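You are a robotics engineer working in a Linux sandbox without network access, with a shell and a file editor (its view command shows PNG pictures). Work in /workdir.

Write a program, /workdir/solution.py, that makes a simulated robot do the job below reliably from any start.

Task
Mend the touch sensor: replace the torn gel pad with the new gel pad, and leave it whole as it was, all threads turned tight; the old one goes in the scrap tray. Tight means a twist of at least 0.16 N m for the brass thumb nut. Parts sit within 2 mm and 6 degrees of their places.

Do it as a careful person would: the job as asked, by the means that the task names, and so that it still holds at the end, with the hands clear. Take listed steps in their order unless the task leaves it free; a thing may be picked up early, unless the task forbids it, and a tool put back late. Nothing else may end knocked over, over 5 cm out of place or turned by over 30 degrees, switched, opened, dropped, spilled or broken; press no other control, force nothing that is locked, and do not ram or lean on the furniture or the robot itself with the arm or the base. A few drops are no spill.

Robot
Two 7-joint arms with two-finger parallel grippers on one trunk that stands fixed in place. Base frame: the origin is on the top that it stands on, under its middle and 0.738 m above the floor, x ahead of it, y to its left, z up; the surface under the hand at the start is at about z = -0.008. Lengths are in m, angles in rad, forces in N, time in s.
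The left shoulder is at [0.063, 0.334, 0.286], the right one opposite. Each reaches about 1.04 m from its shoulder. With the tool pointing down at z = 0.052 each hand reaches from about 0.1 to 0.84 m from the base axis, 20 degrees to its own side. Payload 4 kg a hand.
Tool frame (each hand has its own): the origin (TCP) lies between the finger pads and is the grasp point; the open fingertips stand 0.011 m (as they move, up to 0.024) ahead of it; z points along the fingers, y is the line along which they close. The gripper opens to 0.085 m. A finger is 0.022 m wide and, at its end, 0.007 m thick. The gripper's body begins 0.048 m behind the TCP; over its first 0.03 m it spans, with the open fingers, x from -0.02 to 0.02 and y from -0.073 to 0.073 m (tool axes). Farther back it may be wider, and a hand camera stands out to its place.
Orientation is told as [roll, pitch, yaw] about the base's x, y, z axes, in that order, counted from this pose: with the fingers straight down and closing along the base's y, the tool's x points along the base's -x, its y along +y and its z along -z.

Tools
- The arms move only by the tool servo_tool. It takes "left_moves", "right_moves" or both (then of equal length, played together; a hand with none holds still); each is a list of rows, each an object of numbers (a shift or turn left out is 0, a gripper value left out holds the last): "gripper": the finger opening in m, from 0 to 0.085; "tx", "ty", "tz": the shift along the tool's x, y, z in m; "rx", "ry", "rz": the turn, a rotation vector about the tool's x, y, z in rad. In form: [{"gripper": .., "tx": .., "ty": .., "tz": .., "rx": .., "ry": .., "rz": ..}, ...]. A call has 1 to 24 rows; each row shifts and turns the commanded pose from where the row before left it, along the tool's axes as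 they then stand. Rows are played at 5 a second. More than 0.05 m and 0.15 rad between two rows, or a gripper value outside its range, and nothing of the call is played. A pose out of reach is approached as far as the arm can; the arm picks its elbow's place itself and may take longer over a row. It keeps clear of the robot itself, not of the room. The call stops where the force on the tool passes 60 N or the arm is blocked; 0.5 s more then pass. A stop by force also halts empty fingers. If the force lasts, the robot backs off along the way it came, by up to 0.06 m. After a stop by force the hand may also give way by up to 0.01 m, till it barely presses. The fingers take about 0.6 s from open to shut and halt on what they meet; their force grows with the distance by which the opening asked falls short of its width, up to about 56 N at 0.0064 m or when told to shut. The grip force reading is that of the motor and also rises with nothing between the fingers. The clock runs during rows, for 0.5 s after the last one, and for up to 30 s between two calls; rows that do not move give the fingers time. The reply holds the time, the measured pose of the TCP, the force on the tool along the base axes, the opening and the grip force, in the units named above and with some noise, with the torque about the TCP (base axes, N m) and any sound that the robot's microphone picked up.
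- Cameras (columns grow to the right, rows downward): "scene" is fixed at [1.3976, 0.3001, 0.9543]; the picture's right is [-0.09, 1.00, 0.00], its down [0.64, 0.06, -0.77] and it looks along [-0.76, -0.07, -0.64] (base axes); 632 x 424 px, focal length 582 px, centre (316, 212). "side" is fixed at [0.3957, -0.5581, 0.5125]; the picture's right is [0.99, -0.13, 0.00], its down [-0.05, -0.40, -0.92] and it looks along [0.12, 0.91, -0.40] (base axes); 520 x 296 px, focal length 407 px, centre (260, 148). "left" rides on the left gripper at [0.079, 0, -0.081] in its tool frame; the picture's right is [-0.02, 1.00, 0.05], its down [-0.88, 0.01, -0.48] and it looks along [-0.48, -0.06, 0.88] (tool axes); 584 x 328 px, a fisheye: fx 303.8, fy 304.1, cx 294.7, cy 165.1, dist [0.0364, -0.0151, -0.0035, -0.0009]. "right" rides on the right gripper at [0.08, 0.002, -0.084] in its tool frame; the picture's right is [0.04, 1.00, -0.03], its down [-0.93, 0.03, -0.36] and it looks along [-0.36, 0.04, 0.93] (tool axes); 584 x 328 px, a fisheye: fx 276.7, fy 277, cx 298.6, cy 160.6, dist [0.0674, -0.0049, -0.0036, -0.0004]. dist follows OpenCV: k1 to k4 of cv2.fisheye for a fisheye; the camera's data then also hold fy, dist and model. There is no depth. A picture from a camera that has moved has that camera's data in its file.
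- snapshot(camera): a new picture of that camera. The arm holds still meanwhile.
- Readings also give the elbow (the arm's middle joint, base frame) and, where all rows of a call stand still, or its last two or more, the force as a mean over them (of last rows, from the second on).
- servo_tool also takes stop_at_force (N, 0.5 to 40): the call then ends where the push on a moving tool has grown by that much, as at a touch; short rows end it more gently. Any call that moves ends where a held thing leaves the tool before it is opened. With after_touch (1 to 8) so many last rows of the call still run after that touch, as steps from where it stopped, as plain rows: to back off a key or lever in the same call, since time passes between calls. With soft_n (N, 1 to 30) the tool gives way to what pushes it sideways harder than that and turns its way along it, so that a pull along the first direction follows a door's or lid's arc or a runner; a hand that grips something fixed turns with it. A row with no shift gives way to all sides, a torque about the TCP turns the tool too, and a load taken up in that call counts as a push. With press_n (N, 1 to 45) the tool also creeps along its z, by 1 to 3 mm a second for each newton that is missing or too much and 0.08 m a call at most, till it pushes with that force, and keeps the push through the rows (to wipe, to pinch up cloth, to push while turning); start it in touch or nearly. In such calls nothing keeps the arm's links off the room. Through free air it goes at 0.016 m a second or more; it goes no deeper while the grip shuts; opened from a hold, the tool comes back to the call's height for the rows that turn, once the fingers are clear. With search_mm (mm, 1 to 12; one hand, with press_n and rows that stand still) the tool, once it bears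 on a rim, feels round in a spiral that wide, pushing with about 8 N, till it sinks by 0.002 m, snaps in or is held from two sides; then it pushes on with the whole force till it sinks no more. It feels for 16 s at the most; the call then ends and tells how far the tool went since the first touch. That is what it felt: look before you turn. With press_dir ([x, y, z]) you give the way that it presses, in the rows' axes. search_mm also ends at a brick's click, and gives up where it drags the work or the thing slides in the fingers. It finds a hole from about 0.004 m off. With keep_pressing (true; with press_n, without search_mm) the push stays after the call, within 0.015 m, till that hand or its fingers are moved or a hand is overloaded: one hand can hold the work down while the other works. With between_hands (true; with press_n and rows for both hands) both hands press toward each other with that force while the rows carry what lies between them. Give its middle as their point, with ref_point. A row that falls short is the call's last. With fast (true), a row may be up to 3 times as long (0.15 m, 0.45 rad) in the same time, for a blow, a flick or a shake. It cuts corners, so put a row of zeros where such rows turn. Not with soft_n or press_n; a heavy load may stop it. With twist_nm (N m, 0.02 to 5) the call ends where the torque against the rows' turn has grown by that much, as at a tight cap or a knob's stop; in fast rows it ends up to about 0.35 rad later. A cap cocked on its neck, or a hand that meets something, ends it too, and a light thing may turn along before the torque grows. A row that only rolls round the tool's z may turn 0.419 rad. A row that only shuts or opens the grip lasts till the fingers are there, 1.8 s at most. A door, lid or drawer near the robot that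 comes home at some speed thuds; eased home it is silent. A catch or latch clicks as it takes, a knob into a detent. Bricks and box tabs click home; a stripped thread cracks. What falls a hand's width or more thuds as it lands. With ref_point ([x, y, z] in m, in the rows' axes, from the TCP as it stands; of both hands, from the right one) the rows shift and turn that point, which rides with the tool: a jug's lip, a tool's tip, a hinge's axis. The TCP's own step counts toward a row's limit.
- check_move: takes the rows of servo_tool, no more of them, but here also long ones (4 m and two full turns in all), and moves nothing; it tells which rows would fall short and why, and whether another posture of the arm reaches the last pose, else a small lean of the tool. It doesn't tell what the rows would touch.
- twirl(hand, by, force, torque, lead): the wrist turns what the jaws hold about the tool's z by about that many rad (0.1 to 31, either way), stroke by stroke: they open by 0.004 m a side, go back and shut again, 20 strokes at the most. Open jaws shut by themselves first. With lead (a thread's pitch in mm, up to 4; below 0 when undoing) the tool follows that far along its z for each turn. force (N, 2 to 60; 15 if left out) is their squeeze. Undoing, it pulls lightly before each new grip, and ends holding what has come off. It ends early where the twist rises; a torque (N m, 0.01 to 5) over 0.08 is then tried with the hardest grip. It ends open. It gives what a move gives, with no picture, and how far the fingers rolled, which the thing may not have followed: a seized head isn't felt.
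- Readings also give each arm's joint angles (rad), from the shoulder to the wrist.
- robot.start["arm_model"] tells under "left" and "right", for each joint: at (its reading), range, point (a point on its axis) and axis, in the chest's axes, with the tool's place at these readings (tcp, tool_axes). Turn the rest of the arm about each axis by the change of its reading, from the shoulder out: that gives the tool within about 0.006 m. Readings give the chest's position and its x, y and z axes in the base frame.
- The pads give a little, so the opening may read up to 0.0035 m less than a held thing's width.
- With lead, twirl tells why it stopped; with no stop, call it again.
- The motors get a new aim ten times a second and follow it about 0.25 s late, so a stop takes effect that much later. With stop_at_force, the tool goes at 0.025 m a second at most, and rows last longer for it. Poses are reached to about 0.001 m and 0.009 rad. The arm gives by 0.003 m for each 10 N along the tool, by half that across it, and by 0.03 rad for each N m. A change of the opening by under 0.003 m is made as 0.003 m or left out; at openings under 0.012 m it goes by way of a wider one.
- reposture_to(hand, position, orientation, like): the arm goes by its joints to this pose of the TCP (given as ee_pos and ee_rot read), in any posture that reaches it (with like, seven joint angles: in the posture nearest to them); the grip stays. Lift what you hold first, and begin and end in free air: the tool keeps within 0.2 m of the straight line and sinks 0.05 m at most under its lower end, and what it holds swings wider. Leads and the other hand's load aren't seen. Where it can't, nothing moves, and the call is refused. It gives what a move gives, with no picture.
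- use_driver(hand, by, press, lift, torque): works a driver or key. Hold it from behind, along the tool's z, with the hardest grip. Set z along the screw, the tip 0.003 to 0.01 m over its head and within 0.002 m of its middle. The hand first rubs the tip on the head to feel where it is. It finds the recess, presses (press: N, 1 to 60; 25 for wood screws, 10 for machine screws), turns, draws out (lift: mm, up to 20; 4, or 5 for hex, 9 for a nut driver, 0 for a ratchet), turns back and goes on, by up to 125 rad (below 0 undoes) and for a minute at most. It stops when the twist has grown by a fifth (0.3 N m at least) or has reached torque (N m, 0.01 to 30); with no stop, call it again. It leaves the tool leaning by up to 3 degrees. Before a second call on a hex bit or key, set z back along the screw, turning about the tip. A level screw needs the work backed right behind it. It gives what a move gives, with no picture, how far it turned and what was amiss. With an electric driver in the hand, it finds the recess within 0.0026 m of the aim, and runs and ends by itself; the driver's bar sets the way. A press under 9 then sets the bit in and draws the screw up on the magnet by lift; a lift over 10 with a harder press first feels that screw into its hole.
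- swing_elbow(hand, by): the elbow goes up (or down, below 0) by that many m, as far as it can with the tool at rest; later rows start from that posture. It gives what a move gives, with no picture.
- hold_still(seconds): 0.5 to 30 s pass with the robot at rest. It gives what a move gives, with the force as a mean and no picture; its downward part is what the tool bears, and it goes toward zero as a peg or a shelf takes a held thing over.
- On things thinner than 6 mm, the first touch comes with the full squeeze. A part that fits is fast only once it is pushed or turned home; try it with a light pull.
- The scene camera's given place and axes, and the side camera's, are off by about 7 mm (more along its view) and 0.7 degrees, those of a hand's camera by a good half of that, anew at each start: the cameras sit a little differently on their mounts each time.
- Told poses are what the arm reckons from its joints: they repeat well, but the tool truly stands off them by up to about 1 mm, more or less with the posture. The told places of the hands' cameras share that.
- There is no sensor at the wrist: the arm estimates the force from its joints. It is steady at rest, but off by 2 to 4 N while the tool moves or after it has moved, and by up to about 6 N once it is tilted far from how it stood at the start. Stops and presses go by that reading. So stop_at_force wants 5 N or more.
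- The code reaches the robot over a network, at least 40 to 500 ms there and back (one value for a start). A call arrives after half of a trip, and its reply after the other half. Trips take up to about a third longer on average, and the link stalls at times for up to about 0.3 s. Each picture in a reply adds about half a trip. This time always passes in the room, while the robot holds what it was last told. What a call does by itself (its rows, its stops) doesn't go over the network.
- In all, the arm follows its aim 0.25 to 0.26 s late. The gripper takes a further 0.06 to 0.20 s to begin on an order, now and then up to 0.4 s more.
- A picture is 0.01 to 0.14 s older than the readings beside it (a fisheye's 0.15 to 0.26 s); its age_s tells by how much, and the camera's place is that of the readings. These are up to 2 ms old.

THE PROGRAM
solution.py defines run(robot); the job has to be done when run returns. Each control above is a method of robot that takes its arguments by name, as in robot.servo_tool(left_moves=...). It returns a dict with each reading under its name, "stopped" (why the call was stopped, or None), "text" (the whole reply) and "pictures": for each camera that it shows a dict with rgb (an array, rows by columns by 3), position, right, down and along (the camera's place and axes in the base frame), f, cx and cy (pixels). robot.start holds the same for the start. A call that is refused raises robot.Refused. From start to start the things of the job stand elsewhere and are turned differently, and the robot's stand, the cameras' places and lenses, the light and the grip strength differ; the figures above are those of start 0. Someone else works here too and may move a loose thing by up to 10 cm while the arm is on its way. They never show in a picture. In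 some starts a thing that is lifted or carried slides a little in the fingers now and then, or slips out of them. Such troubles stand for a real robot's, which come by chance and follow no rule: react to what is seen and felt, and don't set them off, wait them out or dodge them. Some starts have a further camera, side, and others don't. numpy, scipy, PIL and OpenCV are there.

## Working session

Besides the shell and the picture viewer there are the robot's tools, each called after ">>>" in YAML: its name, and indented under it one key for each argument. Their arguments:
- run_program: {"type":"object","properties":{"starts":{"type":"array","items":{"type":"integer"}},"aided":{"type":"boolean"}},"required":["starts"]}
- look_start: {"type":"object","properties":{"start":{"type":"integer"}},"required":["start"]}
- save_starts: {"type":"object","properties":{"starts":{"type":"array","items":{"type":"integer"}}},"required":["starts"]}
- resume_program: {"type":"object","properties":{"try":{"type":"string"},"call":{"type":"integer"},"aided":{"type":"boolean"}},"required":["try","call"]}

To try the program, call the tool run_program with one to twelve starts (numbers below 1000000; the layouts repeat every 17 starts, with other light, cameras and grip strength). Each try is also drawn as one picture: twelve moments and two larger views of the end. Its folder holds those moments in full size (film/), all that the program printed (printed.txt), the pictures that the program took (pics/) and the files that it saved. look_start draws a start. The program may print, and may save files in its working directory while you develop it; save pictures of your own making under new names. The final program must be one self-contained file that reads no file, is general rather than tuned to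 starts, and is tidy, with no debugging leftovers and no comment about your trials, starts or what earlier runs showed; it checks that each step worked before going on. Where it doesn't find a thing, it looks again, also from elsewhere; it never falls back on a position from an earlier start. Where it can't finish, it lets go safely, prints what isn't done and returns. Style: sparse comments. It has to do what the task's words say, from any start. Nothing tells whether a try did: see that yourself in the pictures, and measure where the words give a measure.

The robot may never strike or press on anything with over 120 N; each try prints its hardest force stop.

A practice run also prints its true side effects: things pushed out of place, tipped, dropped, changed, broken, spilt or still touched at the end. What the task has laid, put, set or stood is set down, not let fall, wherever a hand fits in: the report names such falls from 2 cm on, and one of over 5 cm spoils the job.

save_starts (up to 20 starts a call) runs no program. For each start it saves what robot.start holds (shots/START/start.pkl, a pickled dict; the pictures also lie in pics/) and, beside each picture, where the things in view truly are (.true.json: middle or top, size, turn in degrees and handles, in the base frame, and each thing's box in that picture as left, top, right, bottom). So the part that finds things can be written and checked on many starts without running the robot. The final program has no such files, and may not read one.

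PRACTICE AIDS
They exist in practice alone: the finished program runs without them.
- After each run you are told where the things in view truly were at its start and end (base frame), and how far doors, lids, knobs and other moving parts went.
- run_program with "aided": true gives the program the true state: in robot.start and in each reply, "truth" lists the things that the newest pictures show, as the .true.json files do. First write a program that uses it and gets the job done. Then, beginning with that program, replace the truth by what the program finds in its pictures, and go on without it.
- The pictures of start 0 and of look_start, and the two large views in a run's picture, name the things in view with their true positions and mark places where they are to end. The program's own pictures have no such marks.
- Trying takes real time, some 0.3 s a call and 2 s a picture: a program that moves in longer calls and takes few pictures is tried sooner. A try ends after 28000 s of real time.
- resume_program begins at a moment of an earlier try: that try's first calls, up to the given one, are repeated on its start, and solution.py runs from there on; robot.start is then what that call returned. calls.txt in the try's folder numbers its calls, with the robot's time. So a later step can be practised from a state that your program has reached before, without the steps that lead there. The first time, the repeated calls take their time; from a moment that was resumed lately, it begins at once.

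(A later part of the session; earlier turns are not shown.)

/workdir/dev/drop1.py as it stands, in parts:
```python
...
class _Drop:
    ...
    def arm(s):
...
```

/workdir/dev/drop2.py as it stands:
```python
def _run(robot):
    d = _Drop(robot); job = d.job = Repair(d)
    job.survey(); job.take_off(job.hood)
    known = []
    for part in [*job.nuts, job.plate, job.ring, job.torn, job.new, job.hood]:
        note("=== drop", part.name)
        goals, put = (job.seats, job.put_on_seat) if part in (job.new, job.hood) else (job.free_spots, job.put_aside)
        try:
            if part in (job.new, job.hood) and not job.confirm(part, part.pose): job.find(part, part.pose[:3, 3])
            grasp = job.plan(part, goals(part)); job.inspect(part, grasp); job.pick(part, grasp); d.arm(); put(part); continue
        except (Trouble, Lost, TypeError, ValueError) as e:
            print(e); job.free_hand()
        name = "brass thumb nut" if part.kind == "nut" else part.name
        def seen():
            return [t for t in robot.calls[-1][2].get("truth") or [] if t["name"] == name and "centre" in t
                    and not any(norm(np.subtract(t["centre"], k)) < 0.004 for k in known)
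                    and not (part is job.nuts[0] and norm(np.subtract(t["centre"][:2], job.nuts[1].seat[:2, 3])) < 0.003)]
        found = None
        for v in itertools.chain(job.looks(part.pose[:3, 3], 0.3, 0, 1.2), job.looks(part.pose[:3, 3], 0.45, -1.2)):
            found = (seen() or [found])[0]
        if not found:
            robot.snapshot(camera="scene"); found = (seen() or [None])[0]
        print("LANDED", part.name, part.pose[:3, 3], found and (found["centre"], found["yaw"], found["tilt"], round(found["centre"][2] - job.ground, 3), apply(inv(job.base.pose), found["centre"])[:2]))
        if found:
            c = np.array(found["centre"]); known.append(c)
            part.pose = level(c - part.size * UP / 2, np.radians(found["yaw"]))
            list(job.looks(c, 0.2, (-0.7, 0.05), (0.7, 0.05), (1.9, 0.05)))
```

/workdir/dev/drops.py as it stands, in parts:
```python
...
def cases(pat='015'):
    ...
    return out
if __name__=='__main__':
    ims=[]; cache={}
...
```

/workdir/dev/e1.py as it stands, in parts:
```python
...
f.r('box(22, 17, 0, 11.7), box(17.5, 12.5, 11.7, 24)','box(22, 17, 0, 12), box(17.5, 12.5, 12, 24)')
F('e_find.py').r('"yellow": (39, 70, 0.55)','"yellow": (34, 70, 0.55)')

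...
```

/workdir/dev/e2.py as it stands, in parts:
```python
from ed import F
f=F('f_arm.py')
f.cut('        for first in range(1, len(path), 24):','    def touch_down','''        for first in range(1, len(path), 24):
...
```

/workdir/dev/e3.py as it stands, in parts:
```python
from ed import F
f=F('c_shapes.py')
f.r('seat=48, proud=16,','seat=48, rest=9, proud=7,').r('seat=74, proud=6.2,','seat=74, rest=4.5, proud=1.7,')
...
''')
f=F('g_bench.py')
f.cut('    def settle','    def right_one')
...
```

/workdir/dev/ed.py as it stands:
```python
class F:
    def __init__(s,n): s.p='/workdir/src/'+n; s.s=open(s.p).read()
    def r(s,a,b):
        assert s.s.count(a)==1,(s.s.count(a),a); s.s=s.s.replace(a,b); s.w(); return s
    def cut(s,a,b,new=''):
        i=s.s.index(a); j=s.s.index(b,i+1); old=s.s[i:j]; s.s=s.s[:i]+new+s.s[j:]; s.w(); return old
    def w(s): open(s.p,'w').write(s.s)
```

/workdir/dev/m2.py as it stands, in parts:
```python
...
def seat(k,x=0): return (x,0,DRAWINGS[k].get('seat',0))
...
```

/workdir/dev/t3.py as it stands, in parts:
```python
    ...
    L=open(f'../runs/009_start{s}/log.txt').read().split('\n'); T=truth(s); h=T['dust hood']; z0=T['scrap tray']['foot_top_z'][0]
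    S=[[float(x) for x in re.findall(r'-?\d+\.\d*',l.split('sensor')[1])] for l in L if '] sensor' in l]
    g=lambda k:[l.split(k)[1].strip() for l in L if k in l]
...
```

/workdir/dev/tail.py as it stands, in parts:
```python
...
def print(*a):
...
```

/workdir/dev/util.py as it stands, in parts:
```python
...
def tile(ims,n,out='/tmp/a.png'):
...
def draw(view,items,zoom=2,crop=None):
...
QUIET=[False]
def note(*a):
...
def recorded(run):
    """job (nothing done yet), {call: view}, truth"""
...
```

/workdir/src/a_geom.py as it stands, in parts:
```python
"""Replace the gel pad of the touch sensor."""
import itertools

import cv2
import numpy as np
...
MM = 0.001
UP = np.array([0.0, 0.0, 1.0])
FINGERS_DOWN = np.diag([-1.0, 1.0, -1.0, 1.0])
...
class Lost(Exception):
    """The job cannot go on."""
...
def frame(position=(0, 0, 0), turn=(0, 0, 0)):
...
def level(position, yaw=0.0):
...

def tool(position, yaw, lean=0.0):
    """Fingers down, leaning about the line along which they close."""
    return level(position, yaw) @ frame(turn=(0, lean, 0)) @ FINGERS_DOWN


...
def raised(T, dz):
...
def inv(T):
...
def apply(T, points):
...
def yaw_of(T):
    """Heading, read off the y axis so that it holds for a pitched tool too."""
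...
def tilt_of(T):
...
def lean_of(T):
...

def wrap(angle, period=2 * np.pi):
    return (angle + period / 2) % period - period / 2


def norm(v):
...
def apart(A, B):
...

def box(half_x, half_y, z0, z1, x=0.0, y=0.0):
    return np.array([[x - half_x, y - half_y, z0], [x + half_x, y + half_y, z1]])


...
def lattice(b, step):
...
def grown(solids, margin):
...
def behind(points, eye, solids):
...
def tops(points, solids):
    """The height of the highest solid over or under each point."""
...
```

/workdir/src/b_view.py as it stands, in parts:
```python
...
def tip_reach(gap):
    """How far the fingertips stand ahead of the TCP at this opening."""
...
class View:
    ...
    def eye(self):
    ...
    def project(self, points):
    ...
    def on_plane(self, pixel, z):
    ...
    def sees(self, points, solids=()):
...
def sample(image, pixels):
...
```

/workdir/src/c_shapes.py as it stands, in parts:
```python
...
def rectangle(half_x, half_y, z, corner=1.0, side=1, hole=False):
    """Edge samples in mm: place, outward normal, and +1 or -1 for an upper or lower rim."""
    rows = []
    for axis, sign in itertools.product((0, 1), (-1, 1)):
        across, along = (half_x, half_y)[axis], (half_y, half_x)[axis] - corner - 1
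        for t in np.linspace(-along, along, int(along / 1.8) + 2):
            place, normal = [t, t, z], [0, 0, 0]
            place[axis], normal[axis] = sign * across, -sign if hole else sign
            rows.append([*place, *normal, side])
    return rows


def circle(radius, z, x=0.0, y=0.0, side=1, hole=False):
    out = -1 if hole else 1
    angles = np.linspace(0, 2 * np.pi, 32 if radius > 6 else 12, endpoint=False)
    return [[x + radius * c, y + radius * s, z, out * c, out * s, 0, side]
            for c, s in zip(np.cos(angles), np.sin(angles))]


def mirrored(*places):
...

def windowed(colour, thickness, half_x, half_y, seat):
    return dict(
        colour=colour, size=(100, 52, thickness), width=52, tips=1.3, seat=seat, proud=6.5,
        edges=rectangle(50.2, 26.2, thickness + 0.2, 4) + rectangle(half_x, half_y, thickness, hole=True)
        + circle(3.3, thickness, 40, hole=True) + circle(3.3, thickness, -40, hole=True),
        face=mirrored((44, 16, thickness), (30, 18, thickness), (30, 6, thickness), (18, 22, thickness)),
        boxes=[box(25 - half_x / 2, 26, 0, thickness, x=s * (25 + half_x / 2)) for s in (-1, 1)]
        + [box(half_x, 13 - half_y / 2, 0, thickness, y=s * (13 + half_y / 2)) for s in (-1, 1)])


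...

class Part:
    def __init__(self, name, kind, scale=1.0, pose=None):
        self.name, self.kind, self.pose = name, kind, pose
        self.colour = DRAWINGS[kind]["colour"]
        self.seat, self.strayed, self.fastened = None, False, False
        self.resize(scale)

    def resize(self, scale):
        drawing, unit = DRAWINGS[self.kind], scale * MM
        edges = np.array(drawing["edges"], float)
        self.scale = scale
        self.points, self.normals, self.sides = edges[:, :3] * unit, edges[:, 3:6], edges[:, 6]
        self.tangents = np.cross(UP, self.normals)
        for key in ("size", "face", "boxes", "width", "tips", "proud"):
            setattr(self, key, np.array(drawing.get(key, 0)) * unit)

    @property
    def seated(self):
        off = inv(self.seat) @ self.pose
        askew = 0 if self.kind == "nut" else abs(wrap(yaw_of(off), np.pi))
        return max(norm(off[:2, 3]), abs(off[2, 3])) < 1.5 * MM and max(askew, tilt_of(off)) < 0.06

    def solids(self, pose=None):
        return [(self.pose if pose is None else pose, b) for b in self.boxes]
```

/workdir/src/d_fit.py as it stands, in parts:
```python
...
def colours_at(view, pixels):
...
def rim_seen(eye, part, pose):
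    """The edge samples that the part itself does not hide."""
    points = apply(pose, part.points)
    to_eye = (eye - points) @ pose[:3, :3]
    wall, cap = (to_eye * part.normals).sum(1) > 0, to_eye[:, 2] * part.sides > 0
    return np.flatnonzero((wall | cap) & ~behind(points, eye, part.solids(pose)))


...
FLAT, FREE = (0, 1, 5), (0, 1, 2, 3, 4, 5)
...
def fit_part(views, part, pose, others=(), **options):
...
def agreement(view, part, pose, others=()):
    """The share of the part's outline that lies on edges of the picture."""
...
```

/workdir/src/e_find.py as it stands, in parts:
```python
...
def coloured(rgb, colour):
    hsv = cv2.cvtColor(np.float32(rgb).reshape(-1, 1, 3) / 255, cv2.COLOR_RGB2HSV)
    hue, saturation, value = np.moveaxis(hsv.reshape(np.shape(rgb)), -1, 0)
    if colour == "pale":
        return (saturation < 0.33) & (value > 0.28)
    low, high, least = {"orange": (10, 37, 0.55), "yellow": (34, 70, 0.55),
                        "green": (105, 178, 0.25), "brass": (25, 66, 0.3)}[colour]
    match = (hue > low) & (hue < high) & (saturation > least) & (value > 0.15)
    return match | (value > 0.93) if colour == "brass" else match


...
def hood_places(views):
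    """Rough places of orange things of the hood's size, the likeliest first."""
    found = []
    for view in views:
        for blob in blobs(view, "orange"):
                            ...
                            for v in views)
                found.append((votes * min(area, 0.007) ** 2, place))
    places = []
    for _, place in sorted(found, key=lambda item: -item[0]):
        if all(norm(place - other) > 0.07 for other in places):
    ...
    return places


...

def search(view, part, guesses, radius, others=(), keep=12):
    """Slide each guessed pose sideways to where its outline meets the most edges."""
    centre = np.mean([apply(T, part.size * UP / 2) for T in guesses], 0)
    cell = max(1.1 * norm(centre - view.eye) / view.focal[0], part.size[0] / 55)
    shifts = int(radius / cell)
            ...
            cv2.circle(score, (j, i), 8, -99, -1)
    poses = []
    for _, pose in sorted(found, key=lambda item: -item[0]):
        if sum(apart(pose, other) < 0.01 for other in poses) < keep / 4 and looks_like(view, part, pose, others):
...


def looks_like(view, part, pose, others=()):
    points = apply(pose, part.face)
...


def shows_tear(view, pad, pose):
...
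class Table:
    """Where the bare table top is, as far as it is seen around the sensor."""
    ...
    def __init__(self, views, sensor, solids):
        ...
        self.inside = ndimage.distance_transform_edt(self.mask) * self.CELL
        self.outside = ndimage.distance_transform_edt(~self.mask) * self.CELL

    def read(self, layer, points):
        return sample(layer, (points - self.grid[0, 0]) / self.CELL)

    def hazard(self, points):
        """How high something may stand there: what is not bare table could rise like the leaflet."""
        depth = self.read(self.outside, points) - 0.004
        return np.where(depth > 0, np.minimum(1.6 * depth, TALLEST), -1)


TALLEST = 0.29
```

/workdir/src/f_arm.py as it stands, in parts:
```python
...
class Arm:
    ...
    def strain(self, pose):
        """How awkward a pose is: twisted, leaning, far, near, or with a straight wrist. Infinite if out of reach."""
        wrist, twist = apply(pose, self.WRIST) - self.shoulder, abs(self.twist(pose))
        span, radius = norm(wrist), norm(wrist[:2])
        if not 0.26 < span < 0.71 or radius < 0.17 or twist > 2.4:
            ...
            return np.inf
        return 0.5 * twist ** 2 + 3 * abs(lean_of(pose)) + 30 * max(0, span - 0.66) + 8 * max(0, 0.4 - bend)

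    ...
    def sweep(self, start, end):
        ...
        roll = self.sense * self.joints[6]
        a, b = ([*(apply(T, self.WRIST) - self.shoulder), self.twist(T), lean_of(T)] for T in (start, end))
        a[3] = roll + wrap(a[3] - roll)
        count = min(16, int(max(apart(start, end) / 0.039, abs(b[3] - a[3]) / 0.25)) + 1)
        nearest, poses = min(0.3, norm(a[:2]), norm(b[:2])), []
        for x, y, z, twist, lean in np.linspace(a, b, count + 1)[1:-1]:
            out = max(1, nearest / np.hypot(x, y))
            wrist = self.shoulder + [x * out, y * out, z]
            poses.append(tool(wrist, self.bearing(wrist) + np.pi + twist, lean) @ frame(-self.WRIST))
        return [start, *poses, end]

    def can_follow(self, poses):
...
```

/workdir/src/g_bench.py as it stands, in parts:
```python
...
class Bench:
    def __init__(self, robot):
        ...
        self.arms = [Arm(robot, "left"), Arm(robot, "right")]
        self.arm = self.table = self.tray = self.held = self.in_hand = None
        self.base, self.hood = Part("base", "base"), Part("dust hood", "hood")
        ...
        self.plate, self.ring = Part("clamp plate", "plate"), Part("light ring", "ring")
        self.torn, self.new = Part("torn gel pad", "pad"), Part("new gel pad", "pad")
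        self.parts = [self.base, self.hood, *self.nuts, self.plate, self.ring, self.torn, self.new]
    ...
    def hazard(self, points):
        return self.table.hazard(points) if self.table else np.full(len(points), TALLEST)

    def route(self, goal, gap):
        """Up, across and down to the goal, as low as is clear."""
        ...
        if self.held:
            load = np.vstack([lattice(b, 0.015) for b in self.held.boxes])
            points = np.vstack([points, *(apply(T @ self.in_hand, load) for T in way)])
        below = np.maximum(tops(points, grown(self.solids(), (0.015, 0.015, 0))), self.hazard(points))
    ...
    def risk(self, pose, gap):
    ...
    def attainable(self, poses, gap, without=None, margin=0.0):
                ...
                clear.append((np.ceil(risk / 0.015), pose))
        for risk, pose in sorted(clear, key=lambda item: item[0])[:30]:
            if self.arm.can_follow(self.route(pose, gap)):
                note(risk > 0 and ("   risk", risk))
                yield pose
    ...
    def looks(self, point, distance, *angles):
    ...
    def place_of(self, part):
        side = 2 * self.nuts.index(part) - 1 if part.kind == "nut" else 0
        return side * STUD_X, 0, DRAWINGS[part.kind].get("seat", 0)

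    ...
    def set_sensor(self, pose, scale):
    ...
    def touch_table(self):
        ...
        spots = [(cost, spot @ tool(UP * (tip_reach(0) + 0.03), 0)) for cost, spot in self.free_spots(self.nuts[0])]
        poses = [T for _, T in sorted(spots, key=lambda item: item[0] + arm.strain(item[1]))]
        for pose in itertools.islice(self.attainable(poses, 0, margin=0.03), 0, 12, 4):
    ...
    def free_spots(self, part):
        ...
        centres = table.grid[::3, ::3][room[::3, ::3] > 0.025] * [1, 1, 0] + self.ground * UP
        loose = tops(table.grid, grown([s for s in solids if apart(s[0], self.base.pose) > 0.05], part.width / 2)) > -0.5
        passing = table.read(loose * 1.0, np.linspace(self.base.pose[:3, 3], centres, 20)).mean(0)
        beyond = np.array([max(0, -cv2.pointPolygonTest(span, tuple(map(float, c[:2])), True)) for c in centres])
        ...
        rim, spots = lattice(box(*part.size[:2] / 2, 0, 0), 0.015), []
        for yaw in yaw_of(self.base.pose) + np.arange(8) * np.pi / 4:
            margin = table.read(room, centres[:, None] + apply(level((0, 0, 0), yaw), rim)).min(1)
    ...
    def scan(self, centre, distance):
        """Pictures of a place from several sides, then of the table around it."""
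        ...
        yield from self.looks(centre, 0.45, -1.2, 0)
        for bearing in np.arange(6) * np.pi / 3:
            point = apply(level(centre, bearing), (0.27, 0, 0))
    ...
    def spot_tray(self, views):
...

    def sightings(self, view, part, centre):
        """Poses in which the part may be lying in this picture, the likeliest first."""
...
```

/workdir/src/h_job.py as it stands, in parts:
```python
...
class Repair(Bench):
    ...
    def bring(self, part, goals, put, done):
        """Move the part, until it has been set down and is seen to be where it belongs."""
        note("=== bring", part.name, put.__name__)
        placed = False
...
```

View /tmp/a.png

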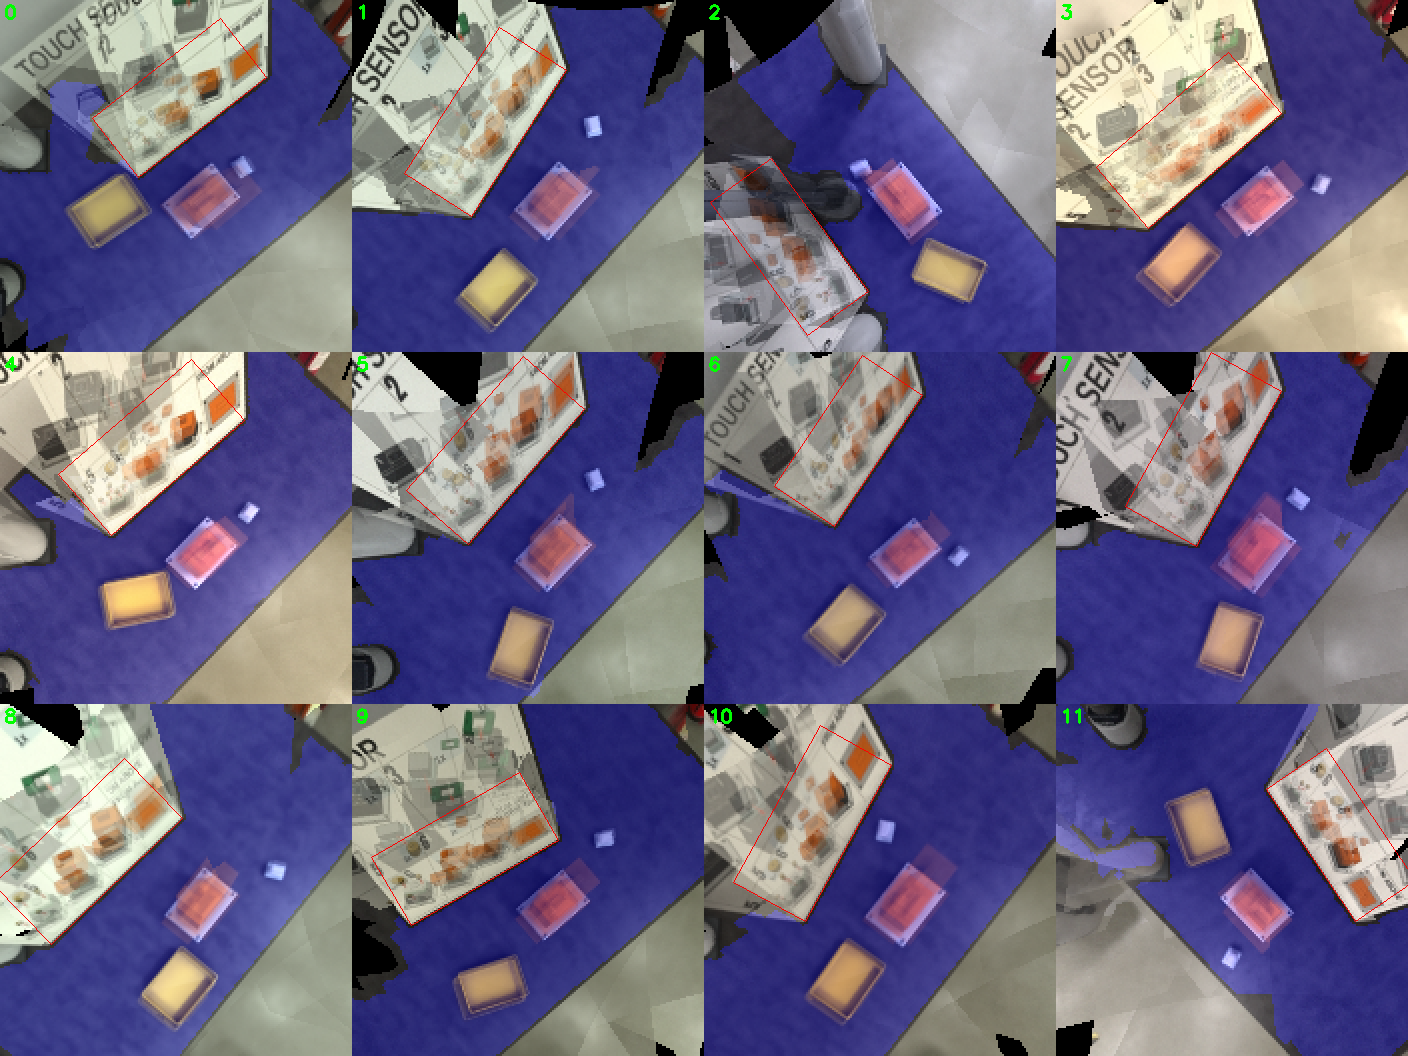

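```bash
cd /workdir && cp -r src /tmp/src_015 && cd dev && python3 - <<'E'
from ed import F
a=F('a_geom.py')
a.r('''def tool(position, yaw, lean=0.0):
    """Fingers down, leaning about the line along which they close."""
    return level(position, yaw) @ frame(turn=(0, lean, 0)) @ FINGERS_DOWN
''','''def tool(position, yaw, lean=0.0, slant=0.0):
    """Fingers down, leaning about the line along which they close; that line may slant."""
    return level(position, yaw) @ frame(turn=(slant, 0, 0)) @ frame(turn=(0, lean, 0)) @ FINGERS_DOWN
''')
a.r('''def wrap(''','''def slant_of(T):
    return np.arcsin(np.clip(T[2, 1], -1, 1))


def all_round(count):
    return np.arange(count) * 2 * np.pi / count


def wrap(''')
a.r('''import itertools
''','''import itertools
from collections import namedtuple
''')
a.r('''def box(''','''def cheapest(options):
    """The items of (cost, item) pairs, by rising cost."""
    return [item for _, item in sorted(options, key=lambda option: option[0])]


def box(''')

c=F('c_shapes.py')
c.r('"""Edge samples in mm: place, outward normal, and +1 or -1 for an upper or lower rim."""','"""Edge samples: the place, and the normals of the two faces that meet there."""')
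c.r('rows.append([*place, *normal, side])','rows.append([*place, *normal, 0, 0, side])')
c.r('''    angles = np.linspace(0, 2 * np.pi, 32 if radius > 6 else 12, endpoint=False)
''','''    angles = all_round(32 if radius > 8 else 12)
''')
c.r('out * s, 0, side]','out * s, 0, 0, 0, side]')
c.cut('def windowed','class Part','''def uprights(x, y, *heights):
    return [[*p, np.sign(p[0]), 0, 0, 0, np.sign(p[1]), 0] for z in heights for p in mirrored((x, y, z))]


def windowed(colour, thickness, half_x, half_y, seat):
    end, bar = 25 + half_x / 2, 13 + half_y / 2
    return dict(
        colour=colour, size=(100, 52, thickness), tips=1.3, seat=seat, proud=6.5, tilts=(0.22, 0.6, 1.0),
        edges=rectangle(50.2, 26.2, thickness + 0.2, 4) + rectangle(half_x, half_y, thickness, hole=True)
        + circle(3.3, thickness, 40, hole=True) + circle(3.3, thickness, -40, hole=True),
        face=mirrored((44, 16, thickness), (30, 18, thickness), (30, 6, thickness), (18, 22, thickness)),
        boxes=[box(50 - end, 26, 0, thickness, x=s * end) for s in (-1, 1)]
        + [box(half_x, 26 - bar, 0, thickness, y=s * bar) for s in (-1, 1)],
        grips=[(0, 0, 0, 52, 0), (25, 0, 0, 52, 3), (-25, 0, 0, 52, 3)]
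        + [(s * end, 0, 90, 50 - half_x, 7) for s in (-1, 1)] + [(0, s * bar, 0, 26 - half_y, 7) for s in (-1, 1)])


# In mm at scale 1, from the middle of each part's foot.
#   tips: height of the fingertips in the grip     grips: x, y, heading in degrees, width, cost
#   seat: height of the foot in the whole sensor   proud: any higher over its seat, and it has caught
#   tilts: angles at which it may lie after a fall
STUD_X, STUD_TOP = 40, 81
DRAWINGS = {
    "base": dict(
        colour="pale", size=(160, 110, 57),
        edges=sum((circle(4.15, 10.9, x, y) for x, y, _ in mirrored((71.2, 46.2, 0))), rectangle(80.2, 55.4, 7.9)),
        face=mirrored((72, 25, 8), (72, 8, 8), (50, 47, 8), (20, 47, 8)),
        boxes=[box(80, 55, 0, 8), box(59.4, 35.4, 8, 47), box(56, 32, 47, 57),
               box(3, 3, 57, STUD_TOP, STUD_X), box(3, 3, 57, STUD_TOP, -STUD_X)]),
    "hood": dict(
        colour="orange", size=(118.8, 70.8, 68), tips=50.5, seat=48, proud=7, tilts=(0.22, 0.6, 1.0),
        edges=rectangle(59.2, 35, 48) + rectangle(59.6, 35.4, 0.3, side=-1),
        face=mirrored((48, 24, 48), (48, 8, 48), (30, 26, 48)),
        boxes=[box(59.2, 35, 0, 48), box(25, 8, 48, 68)],
        grips=[(0, 0, 0, 16, 0)]),
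    "nut": dict(
        colour="brass", size=(22, 22, 15), tips=2, seat=74, proud=8.2, tilts=(0.35, np.pi / 2, np.pi),
        edges=circle(10.9, 15.3) + 2 * circle(3.1, 15.2, hole=True)
        + circle(10.9, 4, side=-1) + circle(7, 0, side=-1) + 2 * circle(3.1, 0, side=-1, hole=True),
        face=mirrored((7, 2.5, 13), (2.5, 7, 13)),
        boxes=[box(9.5, 5.5, 4, 15), box(5.5, 9.5, 4, 15), box(5, 5, 0, 4)],
        grips=[(0, 0, heading, 22, 0) for heading in range(0, 180, 30)]),
    "plate": windowed("metal", 8, 18.5, 13.5, 66),
    "ring": windowed("green", 9, 22.3, 17.3, 57),
    "pad": dict(
        colour="pale", size=(44, 34, 24), tips=4.8, seat=53.5, proud=1.5,
        tilts=(0.45, 0.9, np.pi / 2, 1.94, 2.35, 2.75, np.pi),
        edges=rectangle(22.15, 17.25, 12) + rectangle(22.1, 17.1, 0, side=-1) + uprights(22.1, 17.1, 3, 5, 7, 9),
        face=mirrored((12, 8, 22), (7, 8, 22), (2, 8, 22)),
        boxes=[box(22, 17, 0, 12), box(17.5, 12.5, 12, 24)],
        grips=[(0, 0, 0, 34, 0), (0, 0, 90, 44, 4)]),
}
Grasp = namedtuple("Grasp", "cost width pose")


''')
c.s=c.s[:c.s.index('class Part')]+'''class Part:
    def __init__(self, name, kind):
        self.name, self.kind, self.drawing = name, kind, DRAWINGS[kind]
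        self.colour = self.drawing["colour"]
        self.pose = self.seat = None
        self.strayed = self.fastened = False
        self.resize(1.0)

    def resize(self, scale):
        self.scale = scale
        points, self.walls, self.caps = np.hsplit(np.array(self.drawing["edges"], float), 3)
        self.points, self.tangents = points * scale * MM, np.cross(self.caps, self.walls)
        for key in ("size", "face", "boxes", "tips", "proud"):
            setattr(self, key, np.array(self.drawing.get(key, 0)) * scale * MM)
        self.middle = self.size * UP / 2
        self.body = np.vstack([lattice(b, self.size[0] / 8) for b in self.boxes])

    @property
    def seated(self):
        off = inv(self.seat) @ self.pose
        askew = 0 if self.kind == "nut" else abs(wrap(yaw_of(off), np.pi))
        return max(norm(off[:2, 3]), abs(off[2, 3])) < 1.5 * MM and max(askew, tilt_of(off)) < 0.06

    @property
    def on_stud(self):
        return self.kind == "nut" and apart(self.pose, self.seat) < 2.5 * MM and tilt_of(self.pose) < 0.3

    @property
    def toppled(self):
        return self.kind in ("nut", "pad") and tilt_of(self.pose) > 0.8

    def solids(self, pose=None):
        return [(self.pose if pose is None else pose, b) for b in self.boxes]

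    def postures(self):
        """Ways in which it may lie on a level spot, upright first."""
        axes = np.eye(3)[1:2] if self.kind == "nut" else np.eye(3)[:2]
        poses = [frame(turn=axis * tilt) @ frame(-self.middle) for axis in axes for tilt in self.drawing["tilts"]]
        return [np.eye(4), *(raised(T, -apply(T, self.body)[:, 2].min()) for T in poses)]

    def grasps(self):
        """The ways to take it as it lies, with the tool's pose in the part's frame."""
        unit = self.scale * MM
        for (x, y, heading, width, cost), back in itertools.product(self.drawing["grips"], (0, 180)):
            yaw, width = np.radians(heading + back), width * unit
            if self.toppled:
                places = [(100 * (6 * MM - depth), tool(self.boxes[0].mean(0), yaw, lean) @ frame(UP * depth))
                          for lean in all_round(24) for depth in (6 * MM, MM, -5 * MM)]
            else:
                places = [(1200 * rise, tool((x * unit, y * unit, self.tips + rise + 0.011 * abs(lean)), yaw, lean))
                          for lean in ([0] if self.on_stud else (0, 0.2, -0.2, 0.4, -0.4, 0.6)) for rise in (0, 2.5 * MM)]
            yield from (Grasp(cost + extra, width, tips @ frame(-UP * tip_reach(width))) for extra, tips in places)


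'''; c.w()

d=F('d_fit.py')
d.r('''    wall, cap = (to_eye * part.normals).sum(1) > 0, to_eye[:, 2] * part.sides > 0
    return np.flatnonzero((wall | cap) & ~behind(points, eye, part.solids(pose)))''',
'''    wall, cap, along = ((to_eye * axis).sum(1) / norm(to_eye) for axis in (part.walls, part.caps, part.tangents))
    return np.flatnonzero((np.maximum(wall, cap) > 0) & (abs(along) < 0.85) & ~behind(points, eye, part.solids(pose)))''')

e=F('e_find.py')
e.r('''    low, high, least''','''    if colour == "metal":
        return ~coloured(rgb, "green") & (saturation < 0.65) & (value > 0.28)
    low, high, least''')
e.r('found.append((votes * min','found.append((-votes * min')
e.r('for _, place in sorted(found, key=lambda item: -item[0]):','for place in cheapest(found):')
e.r('''def search(view, part, guesses, radius, others=(), keep=12):
    """Slide each guessed pose sideways to where its outline meets the most edges."""
    centre = np.mean([apply(T, part.size * UP / 2) for T in guesses], 0)
''','''def search(view, part, spot, posture, radius, others, keep):
    """Turn and slide the part about a spot to where its outline meets the most edges; gives (cost, pose)."""
    yaws = all_round(2 * int(10 + 200 * part.size[0]))
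    if abs(posture[2, 2]) > 0.999:
        yaws = yaws[:1 if part.kind == "nut" else len(yaws) // 2]
    guesses = [level(spot, yaw) @ posture for yaw in yaws]
    centre = apply(guesses[0], part.middle)
''')
e.cut('    poses = []\n    for _, pose in sorted(found','def looks_like','''    kept = []
    for peak, pose in sorted(found, key=lambda item: -item[0]):
        if sum(apart(pose, other) < 0.01 for _, other in kept) < 3 and looks_like(view, part, pose, others):
            kept.append((-peak, pose))
            if len(kept) == keep:
                break
    return kept


''')
e.cut('''        self.outside = ndimage''','TALLEST = 0.29','''        self.outside = ndimage.distance_transform_edt(~self.mask) * self.CELL
        # What is not bare table may rise like the leaflet does, which leans away from the sensor.
        crossed = self.read(1.0 * (self.inside < 0.02), np.linspace(sensor[:3, 3], self.grid, 60)).mean(0)
        depth = np.maximum(self.outside, crossed * norm(self.grid - sensor[:3, 3]) - 0.025)
        self.hazard = np.where(self.mask, -1, np.minimum(1.6 * (depth - 0.004), TALLEST))

    def read(self, layer, points):
        return sample(layer, (points - self.grid[0, 0]) / self.CELL)

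    def patches(self, view, part, solids):
        """Pixels amid patches of the part's colour that stand out on the table, those nearest to its size first."""
        pixels = view.project(self.grid)
        rgb, seen = colours_at(view, pixels), self.mask & view.sees(self.grid, solids + grown(view.hand, 0.004))
        usual = np.median(rgb[seen], 0) if seen.any() else 0
        labels, count = ndimage.label(seen & coloured(rgb, part.colour) & ((rgb - 1.4 * usual).max(-1) > 10))
        shares = np.bincount(labels.ravel()) * self.CELL ** 2 / np.prod(part.size[:2])
        return cheapest((abs(np.log(shares[k])), pixels[labels == k].mean(0))
                        for k in range(1, count + 1) if 0.15 < shares[k] < 5)


''')

f=F('f_arm.py')
f.r('''        wrist, twist = apply(pose, self.WRIST) - self.shoulder, abs(self.twist(pose))
''','''        if pose[2, 2] > -0.4 or abs(slant_of(pose)) > 0.95:
            return np.inf
        wrist, twist = apply(pose, self.WRIST) - self.shoulder, abs(self.twist(pose))
''')
f.r('''        return 0.5 * twist ** 2 + 3 * abs(lean_of(pose)) + 30 * max(0, span - 0.66) + 8 * max(0, 0.4 - bend)''',
'''        return (0.5 * twist ** 2 + 3 * abs(lean_of(pose)) + 6 * abs(slant_of(pose))
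                + 30 * max(0, span - 0.66) + 8 * max(0, 0.4 - bend))''')
f.r('self.twist(T), lean_of(T)] for T in (start, end))','self.twist(T), lean_of(T), slant_of(T)]\n                for T in (start, end))')
f.r('for x, y, z, twist, lean in','for x, y, z, twist, lean, slant in')
f.r('np.pi + twist, lean) @','np.pi + twist, lean, slant) @')
f.r('abs(b[3] - a[3]) / 0.25))','norm(np.subtract(a, b)[3:]) / 0.25))')

g=F('g_bench.py')
g.r('self.held = self.in_hand = None','self.held = self.grasp = None')
g.r('return self.table.hazard(points) if','return self.table.read(self.table.hazard, points) if')
g.r('''            load = np.vstack([lattice(b, 0.015) for b in self.held.boxes])
            points = np.vstack([points, *(apply(T @ self.in_hand, load) for T in way)])''',
'''            points = np.vstack([points, *(apply(T @ inv(self.grasp.pose), self.held.body) for T in way)])''')
g.r('''        for risk, pose in sorted(clear, key=lambda item: item[0])[:30]:
            if self.arm.can_follow(self.route(pose, gap)):
                note(risk > 0 and ("   risk", risk))''','''        for pose in cheapest(clear)[:30]:
            if self.arm.can_follow(self.route(pose, gap)):
                note(self.risk(pose, gap) > 0 and ("   risk", self.risk(pose, gap)))''')
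g.r('DRAWINGS[part.kind].get("seat", 0)','part.drawing.get("seat", 0)')
g.r('''        poses = [T for _, T in sorted(spots, key=lambda item: item[0] + arm.strain(item[1]))]''','''        poses = cheapest((cost + arm.strain(T), T) for cost, T in spots)''')
g.r('''        loose = tops(table.grid, grown([s for s in solids if apart(s[0], self.base.pose) > 0.05], part.width / 2)) > -0.5
''','''        loose = [solid for solid in solids if apart(solid[0], self.base.pose) > 0.05]
        loose = tops(table.grid, grown(loose, min(0.026, part.size[1] / 2))) > -0.5
''')
g.r('np.arange(8) * np.pi / 4','all_round(8)').r('np.arange(6) * np.pi / 3','all_round(6)')
g.s=g.s[:g.s.index('    def sightings')]+'''    def fallen(self, view, part, pixel, heights):
        """Rough poses of the part, lying anyhow near that pixel on things of those heights."""
        others, (upright, *tilted) = self.solids(part), part.postures()
        ways = [(z + 0.003, posture) for z in heights for posture in tilted]
        ways += [(z + dz, upright) for z in heights for dz in (0, 0.012, 0.024)]
        found = []
        for z, posture in ways:
            rise = apply(posture, part.middle)[2]
            found += search(view, part, view.on_plane(pixel, z + rise) - rise * UP, posture, 0.035, others, 1)
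        return cheapest(found)[:6]

    def deck(self, part):
        """The height of the sensor's top as it is built up now."""
        return tops(apply(self.base.pose, [(0, 0.021, 0)]), self.solids(part))[0]

    def likeliest(self, views, part, poses):
        """Those of the poses that the views bear out; one that floats or is sunk into something counts less."""
        others, found = self.solids(part), []
        for pose in poses:
            score = min(agreement(view, part, pose, others) for view in views)
            body = apply(pose, part.body)
            air = (body[:, 2] - np.maximum(tops(body, grown(others, (-2 * MM, -2 * MM, 0))), self.ground)).min()
            doubt = np.clip((abs(air) - MM) * (40 if len(views) > 1 else 5), 0, 0.2) + 0.04 * (tilt_of(pose) > 0.3)
            if score > 0.5 and body[:, 2].min() > self.ground - (0.006 if len(views) > 1 else 0.03):
                found.append((doubt - score, pose))
        note("   likeliest", len(views), part.name, [(round(-s, 2), apply(T, part.middle), round(np.degrees(tilt_of(T)))) for s, T in sorted(found, key=lambda i: i[0])[:3]])
        return cheapest(found)

    def sightings(self, view, part, centre):
        """Poses in which the part may be lying in this picture, the likeliest first."""
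        others = self.solids(part)
        found = search(view, part, [*centre[:2], self.ground], np.eye(4), 0.75 * view.eye[2], others, 12)
        poses = [fit_part([view], part, T, others) for _, T in found if self.could_lie(part, T)]
        alike = [s for s in others if part.colour in ("pale", "metal") or apart(s[0], self.base.pose) > 0.01]
        rough = self.fallen(view, part, view.project(self.plate.seat[:3, 3]), [self.deck(part)])
        for pixel in self.table.patches(view, part, grown(alike, 2 * MM))[:3]:
            rough += self.fallen(view, part, pixel, [self.ground])
        poses += [fit_part([view], part, T, others, free=FREE) for T in (part.seat, *rough) if self.could_lie(part, T)]
        return self.likeliest([view], part, poses)

    def could_lie(self, part, pose):
        """Amid bare table, not inside the sensor, and not where its twin is."""
        middle, face = apply(pose, part.middle), apply(pose, part.face)
        around = middle + np.array(circle(norm(part.size[:2]) / 2 / MM + 22, 0))[:, :3] * MM
        others = [other for other in self.parts if other is not part and other.pose is not None]
        sensor = [solid for other in others if other.seated for solid in other.solids()]
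        twins = [apply(other.pose, other.middle) for other in others if other.kind == part.kind]
        return ((self.table.read(self.table.outside, around) < 0.004).mean() > 0.35
                and (tops(face, sensor) < face[:, 2] + 0.003).mean() > 0.7
                and all(norm(middle[:2] - twin[:2]) > 0.012 for twin in twins))

    def confirm(self, part, pose):
        """Take a close look from two sides, and if the part is there or near by, keep its pose."""
        others, middle, views, poses = self.solids(part), apply(pose, part.middle), [], [pose]
        heights = [self.ground]
        if apart(pose, self.base.pose) < 0.08:
            heights, poses = [self.ground, self.deck(part)], [pose, part.seat]
        for view in self.looks(middle, 0.2, (-0.7, 0.05), (0.7, 0.05)):
            views.append(view)
            poses = poses[:4] + self.fallen(view, part, view.project(middle), heights)
            poses = [fit_part(views, part, T, others, free=FREE, reaches=(8, 5, 3, 2, 2)) for T in poses]
            poses = self.likeliest(views, part, [T for T in poses if self.could_lie(part, T) and self.right_one(view, part, T)])
            if not poses:
                return False
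        if not views:
            return False
        pose = self.levelled(views, part, poses[0])
        if part.pose is not None and np.trace((inv(part.pose) @ pose)[:2, :2]) < 0:
            pose = pose @ level((0, 0, 0), np.pi)
        part.pose, part.strayed = pose, False
        note("   confirm", part.name, pose[:3, 3], np.degrees([yaw_of(pose), tilt_of(pose)]))
        return True

    def levelled(self, views, part, pose):
        """The pose laid flat, at the height of the table or the seat if near, where the views allow that."""
        others = self.solids(part)

        def score(T):
            return min(agreement(view, part, T, others) for view in views)

        if tilt_of(pose) * part.size[0] > 4.5 * MM:
            return pose
        heights = [z for z in (self.ground, part.seat[2, 3], pose[2, 3]) if abs(z - pose[2, 3]) < 2 * MM]
        flat = (fit_part(views, part, level([*pose[:2, 3], z], yaw_of(pose)), others) for z in heights)
        return next((T for T in flat if score(T) > score(pose) - 0.15), pose)

    def right_one(self, view, part, pose):
        if part.kind == "pad" and tilt_of(pose) < 0.5 and shows_tear(view, part, pose) != (part is self.torn):
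            return False
        return looks_like(view, part, pose, self.solids(part))

    def find(self, part, centre, views=()):
        tried = []
        for view in itertools.chain(views, self.scan(centre, 0.3)):
            before = len(tried)
            for pose in self.sightings(view, part, centre):
                near = [apart(pose, other) < 0.025 for other in tried]
                if len(tried) < before + 2 and sum(near) < 2 and not any(near[before:]):
                    if self.confirm(part, pose):
                        return
                    tried.append(pose)
        raise Lost(f"the {part.name} was not found")


'''; g.w()
E
cat > t8.py <<'E'
# offline: sightings + confirm on the recorded drops
from drops import *
def prepared(run):
    job,views,T=recorded(run); L=open(f'/workdir/runs/{run}/log.txt').read().split('\n')
    l=[x for x in L if '] sensor' in x][-1]; v=[float(x) for x in re.findall(r'-?\d+\.\d*(?:e-?\d+)?',l.split('sensor')[1])]
    job.arm.fix[:]=frame(v[5:8],v[8:11]); job.set_sensor(level(v[:3],np.radians(v[3])),v[4])
    n0=int([x for x in L if '=== bring' in x][0][1:4]); ns=sorted(views); sv=[views[n] for n in ns[:3]+[n for n in ns if n<=n0][-2:]]
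    QUIET[0]=True; job.spot_tray(sv); QUIET[0]=False
    t=T['new gel pad']; job.new.pose=level([*t['centre'][:2],job.ground],np.radians(t['yaw']))
    job.table=Table(sv,job.base.pose,job.solids()); return job,views
def update(job,views,n,c):
    by={p.name:p for p in job.parts}; part=by[c['name']]; nuts=[]
    for m in sorted(views):
        if m>n+8: break
        for t in views[m].truth:
            p=by.get(t['name'])
            if t['name']=='brass thumb nut' and m>=n-12:
                if norm(np.subtract(t['centre'],c['c']))>0.01 and all(norm(np.subtract(t['centre'],x))>0.01 for x in nuts): nuts.append(t['centre'])
            elif p:
                p.pose=level(np.array(t['centre'])-p.middle,np.radians(t['yaw']))
                if norm((p.pose-p.seat)[:3,3])<0.003: p.pose=p.seat
    for p,x in zip([p for p in job.nuts if p is not part],nuts+[[2,2,0]]*2):
        p.pose=level(np.array(x)-p.middle)
    part.pose=level(c['guess']); return part
if __name__=='__main__':
    last=None; ims=[]
    for c in cases():
        if not(re.search(sys.argv[1],c['name']) and eval(sys.argv[2])) or c['c'][2]<-0.1: continue
        if c['run']!=last: job,views=prepared(c['run']); last=c['run']
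        part=update(job,views,c['n'],c); far=[views[n] for n in sorted(views) if n<=c['n']][-3:]; near=[views[n] for n in sorted(views) if n>c['n']][:2]
        QUIET[0]=len(sys.argv)<5; t0=time.time(); ranks=[]; start=None
        for v in far:
            S=job.sightings(v,part,c['guess']); r=[k for k,T in enumerate(S) if norm((apply(T,part.middle)-c['c'])[:2])<0.02]
            ranks.append(r[0] if r else None)
            if r: start=S[r[0]]; break
        t1=time.time(); job.looks=lambda *a:near
        ok=job.confirm(part,start if start is not None else level(c['c']-part.middle)); e=apply(part.pose,part.middle)-c['c']
        print(c['run'][-3:],c['name'],c['tilt'],'ranks',ranks,'confirm',ok,np.round(e/MM,1),round(np.degrees(tilt_of(part.pose))),[round(float(agreement(v,part,part.pose,job.solids(part))),2) for v in near],'%.0f+%.0fs'%(t1-t0,time.time()-t1),flush=True)
        dt=abs(np.degrees(tilt_of(part.pose))-c['tilt'])
        if not ok or norm(e)>0.004 or min(dt,abs(180-c['tilt']-np.degrees(tilt_of(part.pose))) if part.kind in('plate','ring') else 999)>10:
            if not ok: part.pose=level(c['c']-part.middle)
            ims+=[cv2.resize(draw(v,[(part,part.pose,job.solids(part))],3,300 if part.size[0]<0.06 else 750),(300,300)) for v in near]
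    if ims: tile(ims,6,sys.argv[3])
E
export OMP_NUM_THREADS=1 OPENBLAS_NUM_THREADS=1; (timeout 570 python3 t8.py 'nut|hood' True /tmp/a.png > /tmp/o1 2>&1 &  timeout 570 python3 t8.py 'pad' True /tmp/b.png > /tmp/o2 2>&1; wait); cat /tmp/o1 /tmp/o2
```

```text
107 first thumb nut 90 ranks [0] confirm False [-22.3 -78.6  -3.6] 0 [0.0, 0.0] 1+2s
107 second thumb nut 90 ranks [0] confirm True [ 1.1 -0.8 -2. ] 15 [0.61, 0.6] 1+1s
107 dust hood 0 ranks [0] confirm True [-0.5 -0.5 -0.9] 0 [0.91, 0.77] 2+2s
108 second thumb nut 0 ranks [0] confirm True [-0.4 -0.1 -0.5] 0 [0.92, 0.92] 1+1s
108 dust hood 53 ranks [2] confirm True [-0.1 -0.3  0.7] 53 [0.99, 0.99] 2+3s
109 first thumb nut 0 ranks [0] confirm True [-0.2  0.6 -0.1] 0 [0.92, 0.97] 1+2s
109 second thumb nut 0 ranks [0] confirm True [-0.3  0.2  0.3] 0 [0.99, 0.96] 1+1s
110 first thumb nut 180 ranks [0] confirm True [-1.1 -0.2  0.5] 172 [0.95, 0.88] 1+1s
110 second thumb nut 180 ranks [0] confirm True [-0.8 -1.2  1. ] 172 [0.9, 0.88] 1+1s
110 dust hood 144 ranks [0] confirm True [-11.6  -4.1  16.1] 38 [0.96, 0.95] 2+1s
111 first thumb nut 90 ranks [2] confirm False [35.7 97.8 -3.5] 0 [0.16, 0.1] 1+1s
111 dust hood 165 ranks [0] confirm False [ 76.3 -53.2  52.1] 0 [0.06, 0.17] 2+2s
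112 first thumb nut 90 ranks [1] confirm True [ 0.6  4.2 -1.4] 16 [0.52, 0.53] 1+1s
112 second thumb nut 0 ranks [0] confirm True [ 0.2 -0.5  0.3] 0 [0.86, 0.94] 1+1s
115 first thumb nut 0 ranks [0] confirm True [-1.2 -0.8 -0.3] 12 [0.87, 0.99] 1+1s
115 second thumb nut 180 ranks [0] confirm True [-0.1  0.  -0.5] 177 [0.85, 0.91] 1+1s
115 dust hood 7 ranks [0] confirm True [ 0.9 -0.3  0.6] 6 [0.95, 1.0] 2+1s
116 first thumb nut 0 ranks [0] confirm True [ 0.4 -0.2  0.5] 0 [0.9, 0.9] 1+1s
116 second thumb nut 0 ranks [0] confirm True [ 0.6 -0.1  2.6] 176 [0.8, 0.8] 1+1s
117 first thumb nut 0 ranks [0] confirm True [-0.1  0.2 -0.8] 0 [0.9, 0.94] 1+1s
118 second thumb nut 0 ranks [0] confirm True [-1.  -0.4 -1.4] 0 [0.92, 0.87] 1+1s
118 dust hood 39 ranks [0] confirm True [-0.4 -0.5 -0.4] 39 [1.0, 0.93] 2+3s
107 torn gel pad 0 ranks [0] confirm True [0.3 1.  1.3] 9 [0.93, 0.88] 5+3s
107 new gel pad 0 ranks [0] confirm True [-0.  -0.2  0.3] 7 [0.95, 0.89] 4+3s
108 torn gel pad 111 ranks [None, 1] confirm True [ 0.2 -0.5 -0.4] 110 [0.94, 0.89] 6+3s
108 new gel pad 0 ranks [0] confirm True [ 0.6 -0.6  0.8] 0 [0.9, 1.0] 2+4s
110 torn gel pad 0 ranks [0] confirm False [-0.7 -1.   0.1] 0 [0.18, 0.43] 4+5s
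110 new gel pad 0 ranks [0] confirm True [-0.  -1.2 -0.5] 0 [0.89, 0.81] 4+2s
111 torn gel pad 0 ranks [None, 0] confirm True [ 0.7 -0.4 -0.3] 0 [0.84, 0.93] 6+2s
111 new gel pad 0 ranks [0] confirm True [ 1.4 -0.3  0.5] 8 [0.89, 0.84] 4+2s
115 torn gel pad 0 ranks [0] confirm True [ 0.6 -1.1 -1.5] 8 [0.82, 0.83] 2+4s
115 new gel pad 0 ranks [0] confirm True [ 0.8 -0.7 -0.6] 0 [0.79, 0.86] 3+2s
116 torn gel pad 0 ranks [4] confirm False [ 0.4 -0.3  0.4] 0 [0.17, 0.12] 3+4s
116 new gel pad 0 ranks [0] confirm True [ 0.4 -0.7 -0.8] 0 [1.0, 0.99] 3+2s
117 torn gel pad 180 ranks [0] confirm True [ 0.   0.4 -0.3] 177 [0.94, 0.99] 4+2s
117 new gel pad 132 ranks [0] confirm True [-0.7 -0.1 -1.5] 132 [1.0, 0.92] 4+2s
118 torn gel pad 90 ranks [0] confirm True [-0.7 -1.  -1.4] 91 [0.88, 0.9] 3+2s
118 new gel pad 180 ranks [0] confirm True [-0.5 -0.9 -1.5] 178 [0.83, 0.92] 3+4s
```

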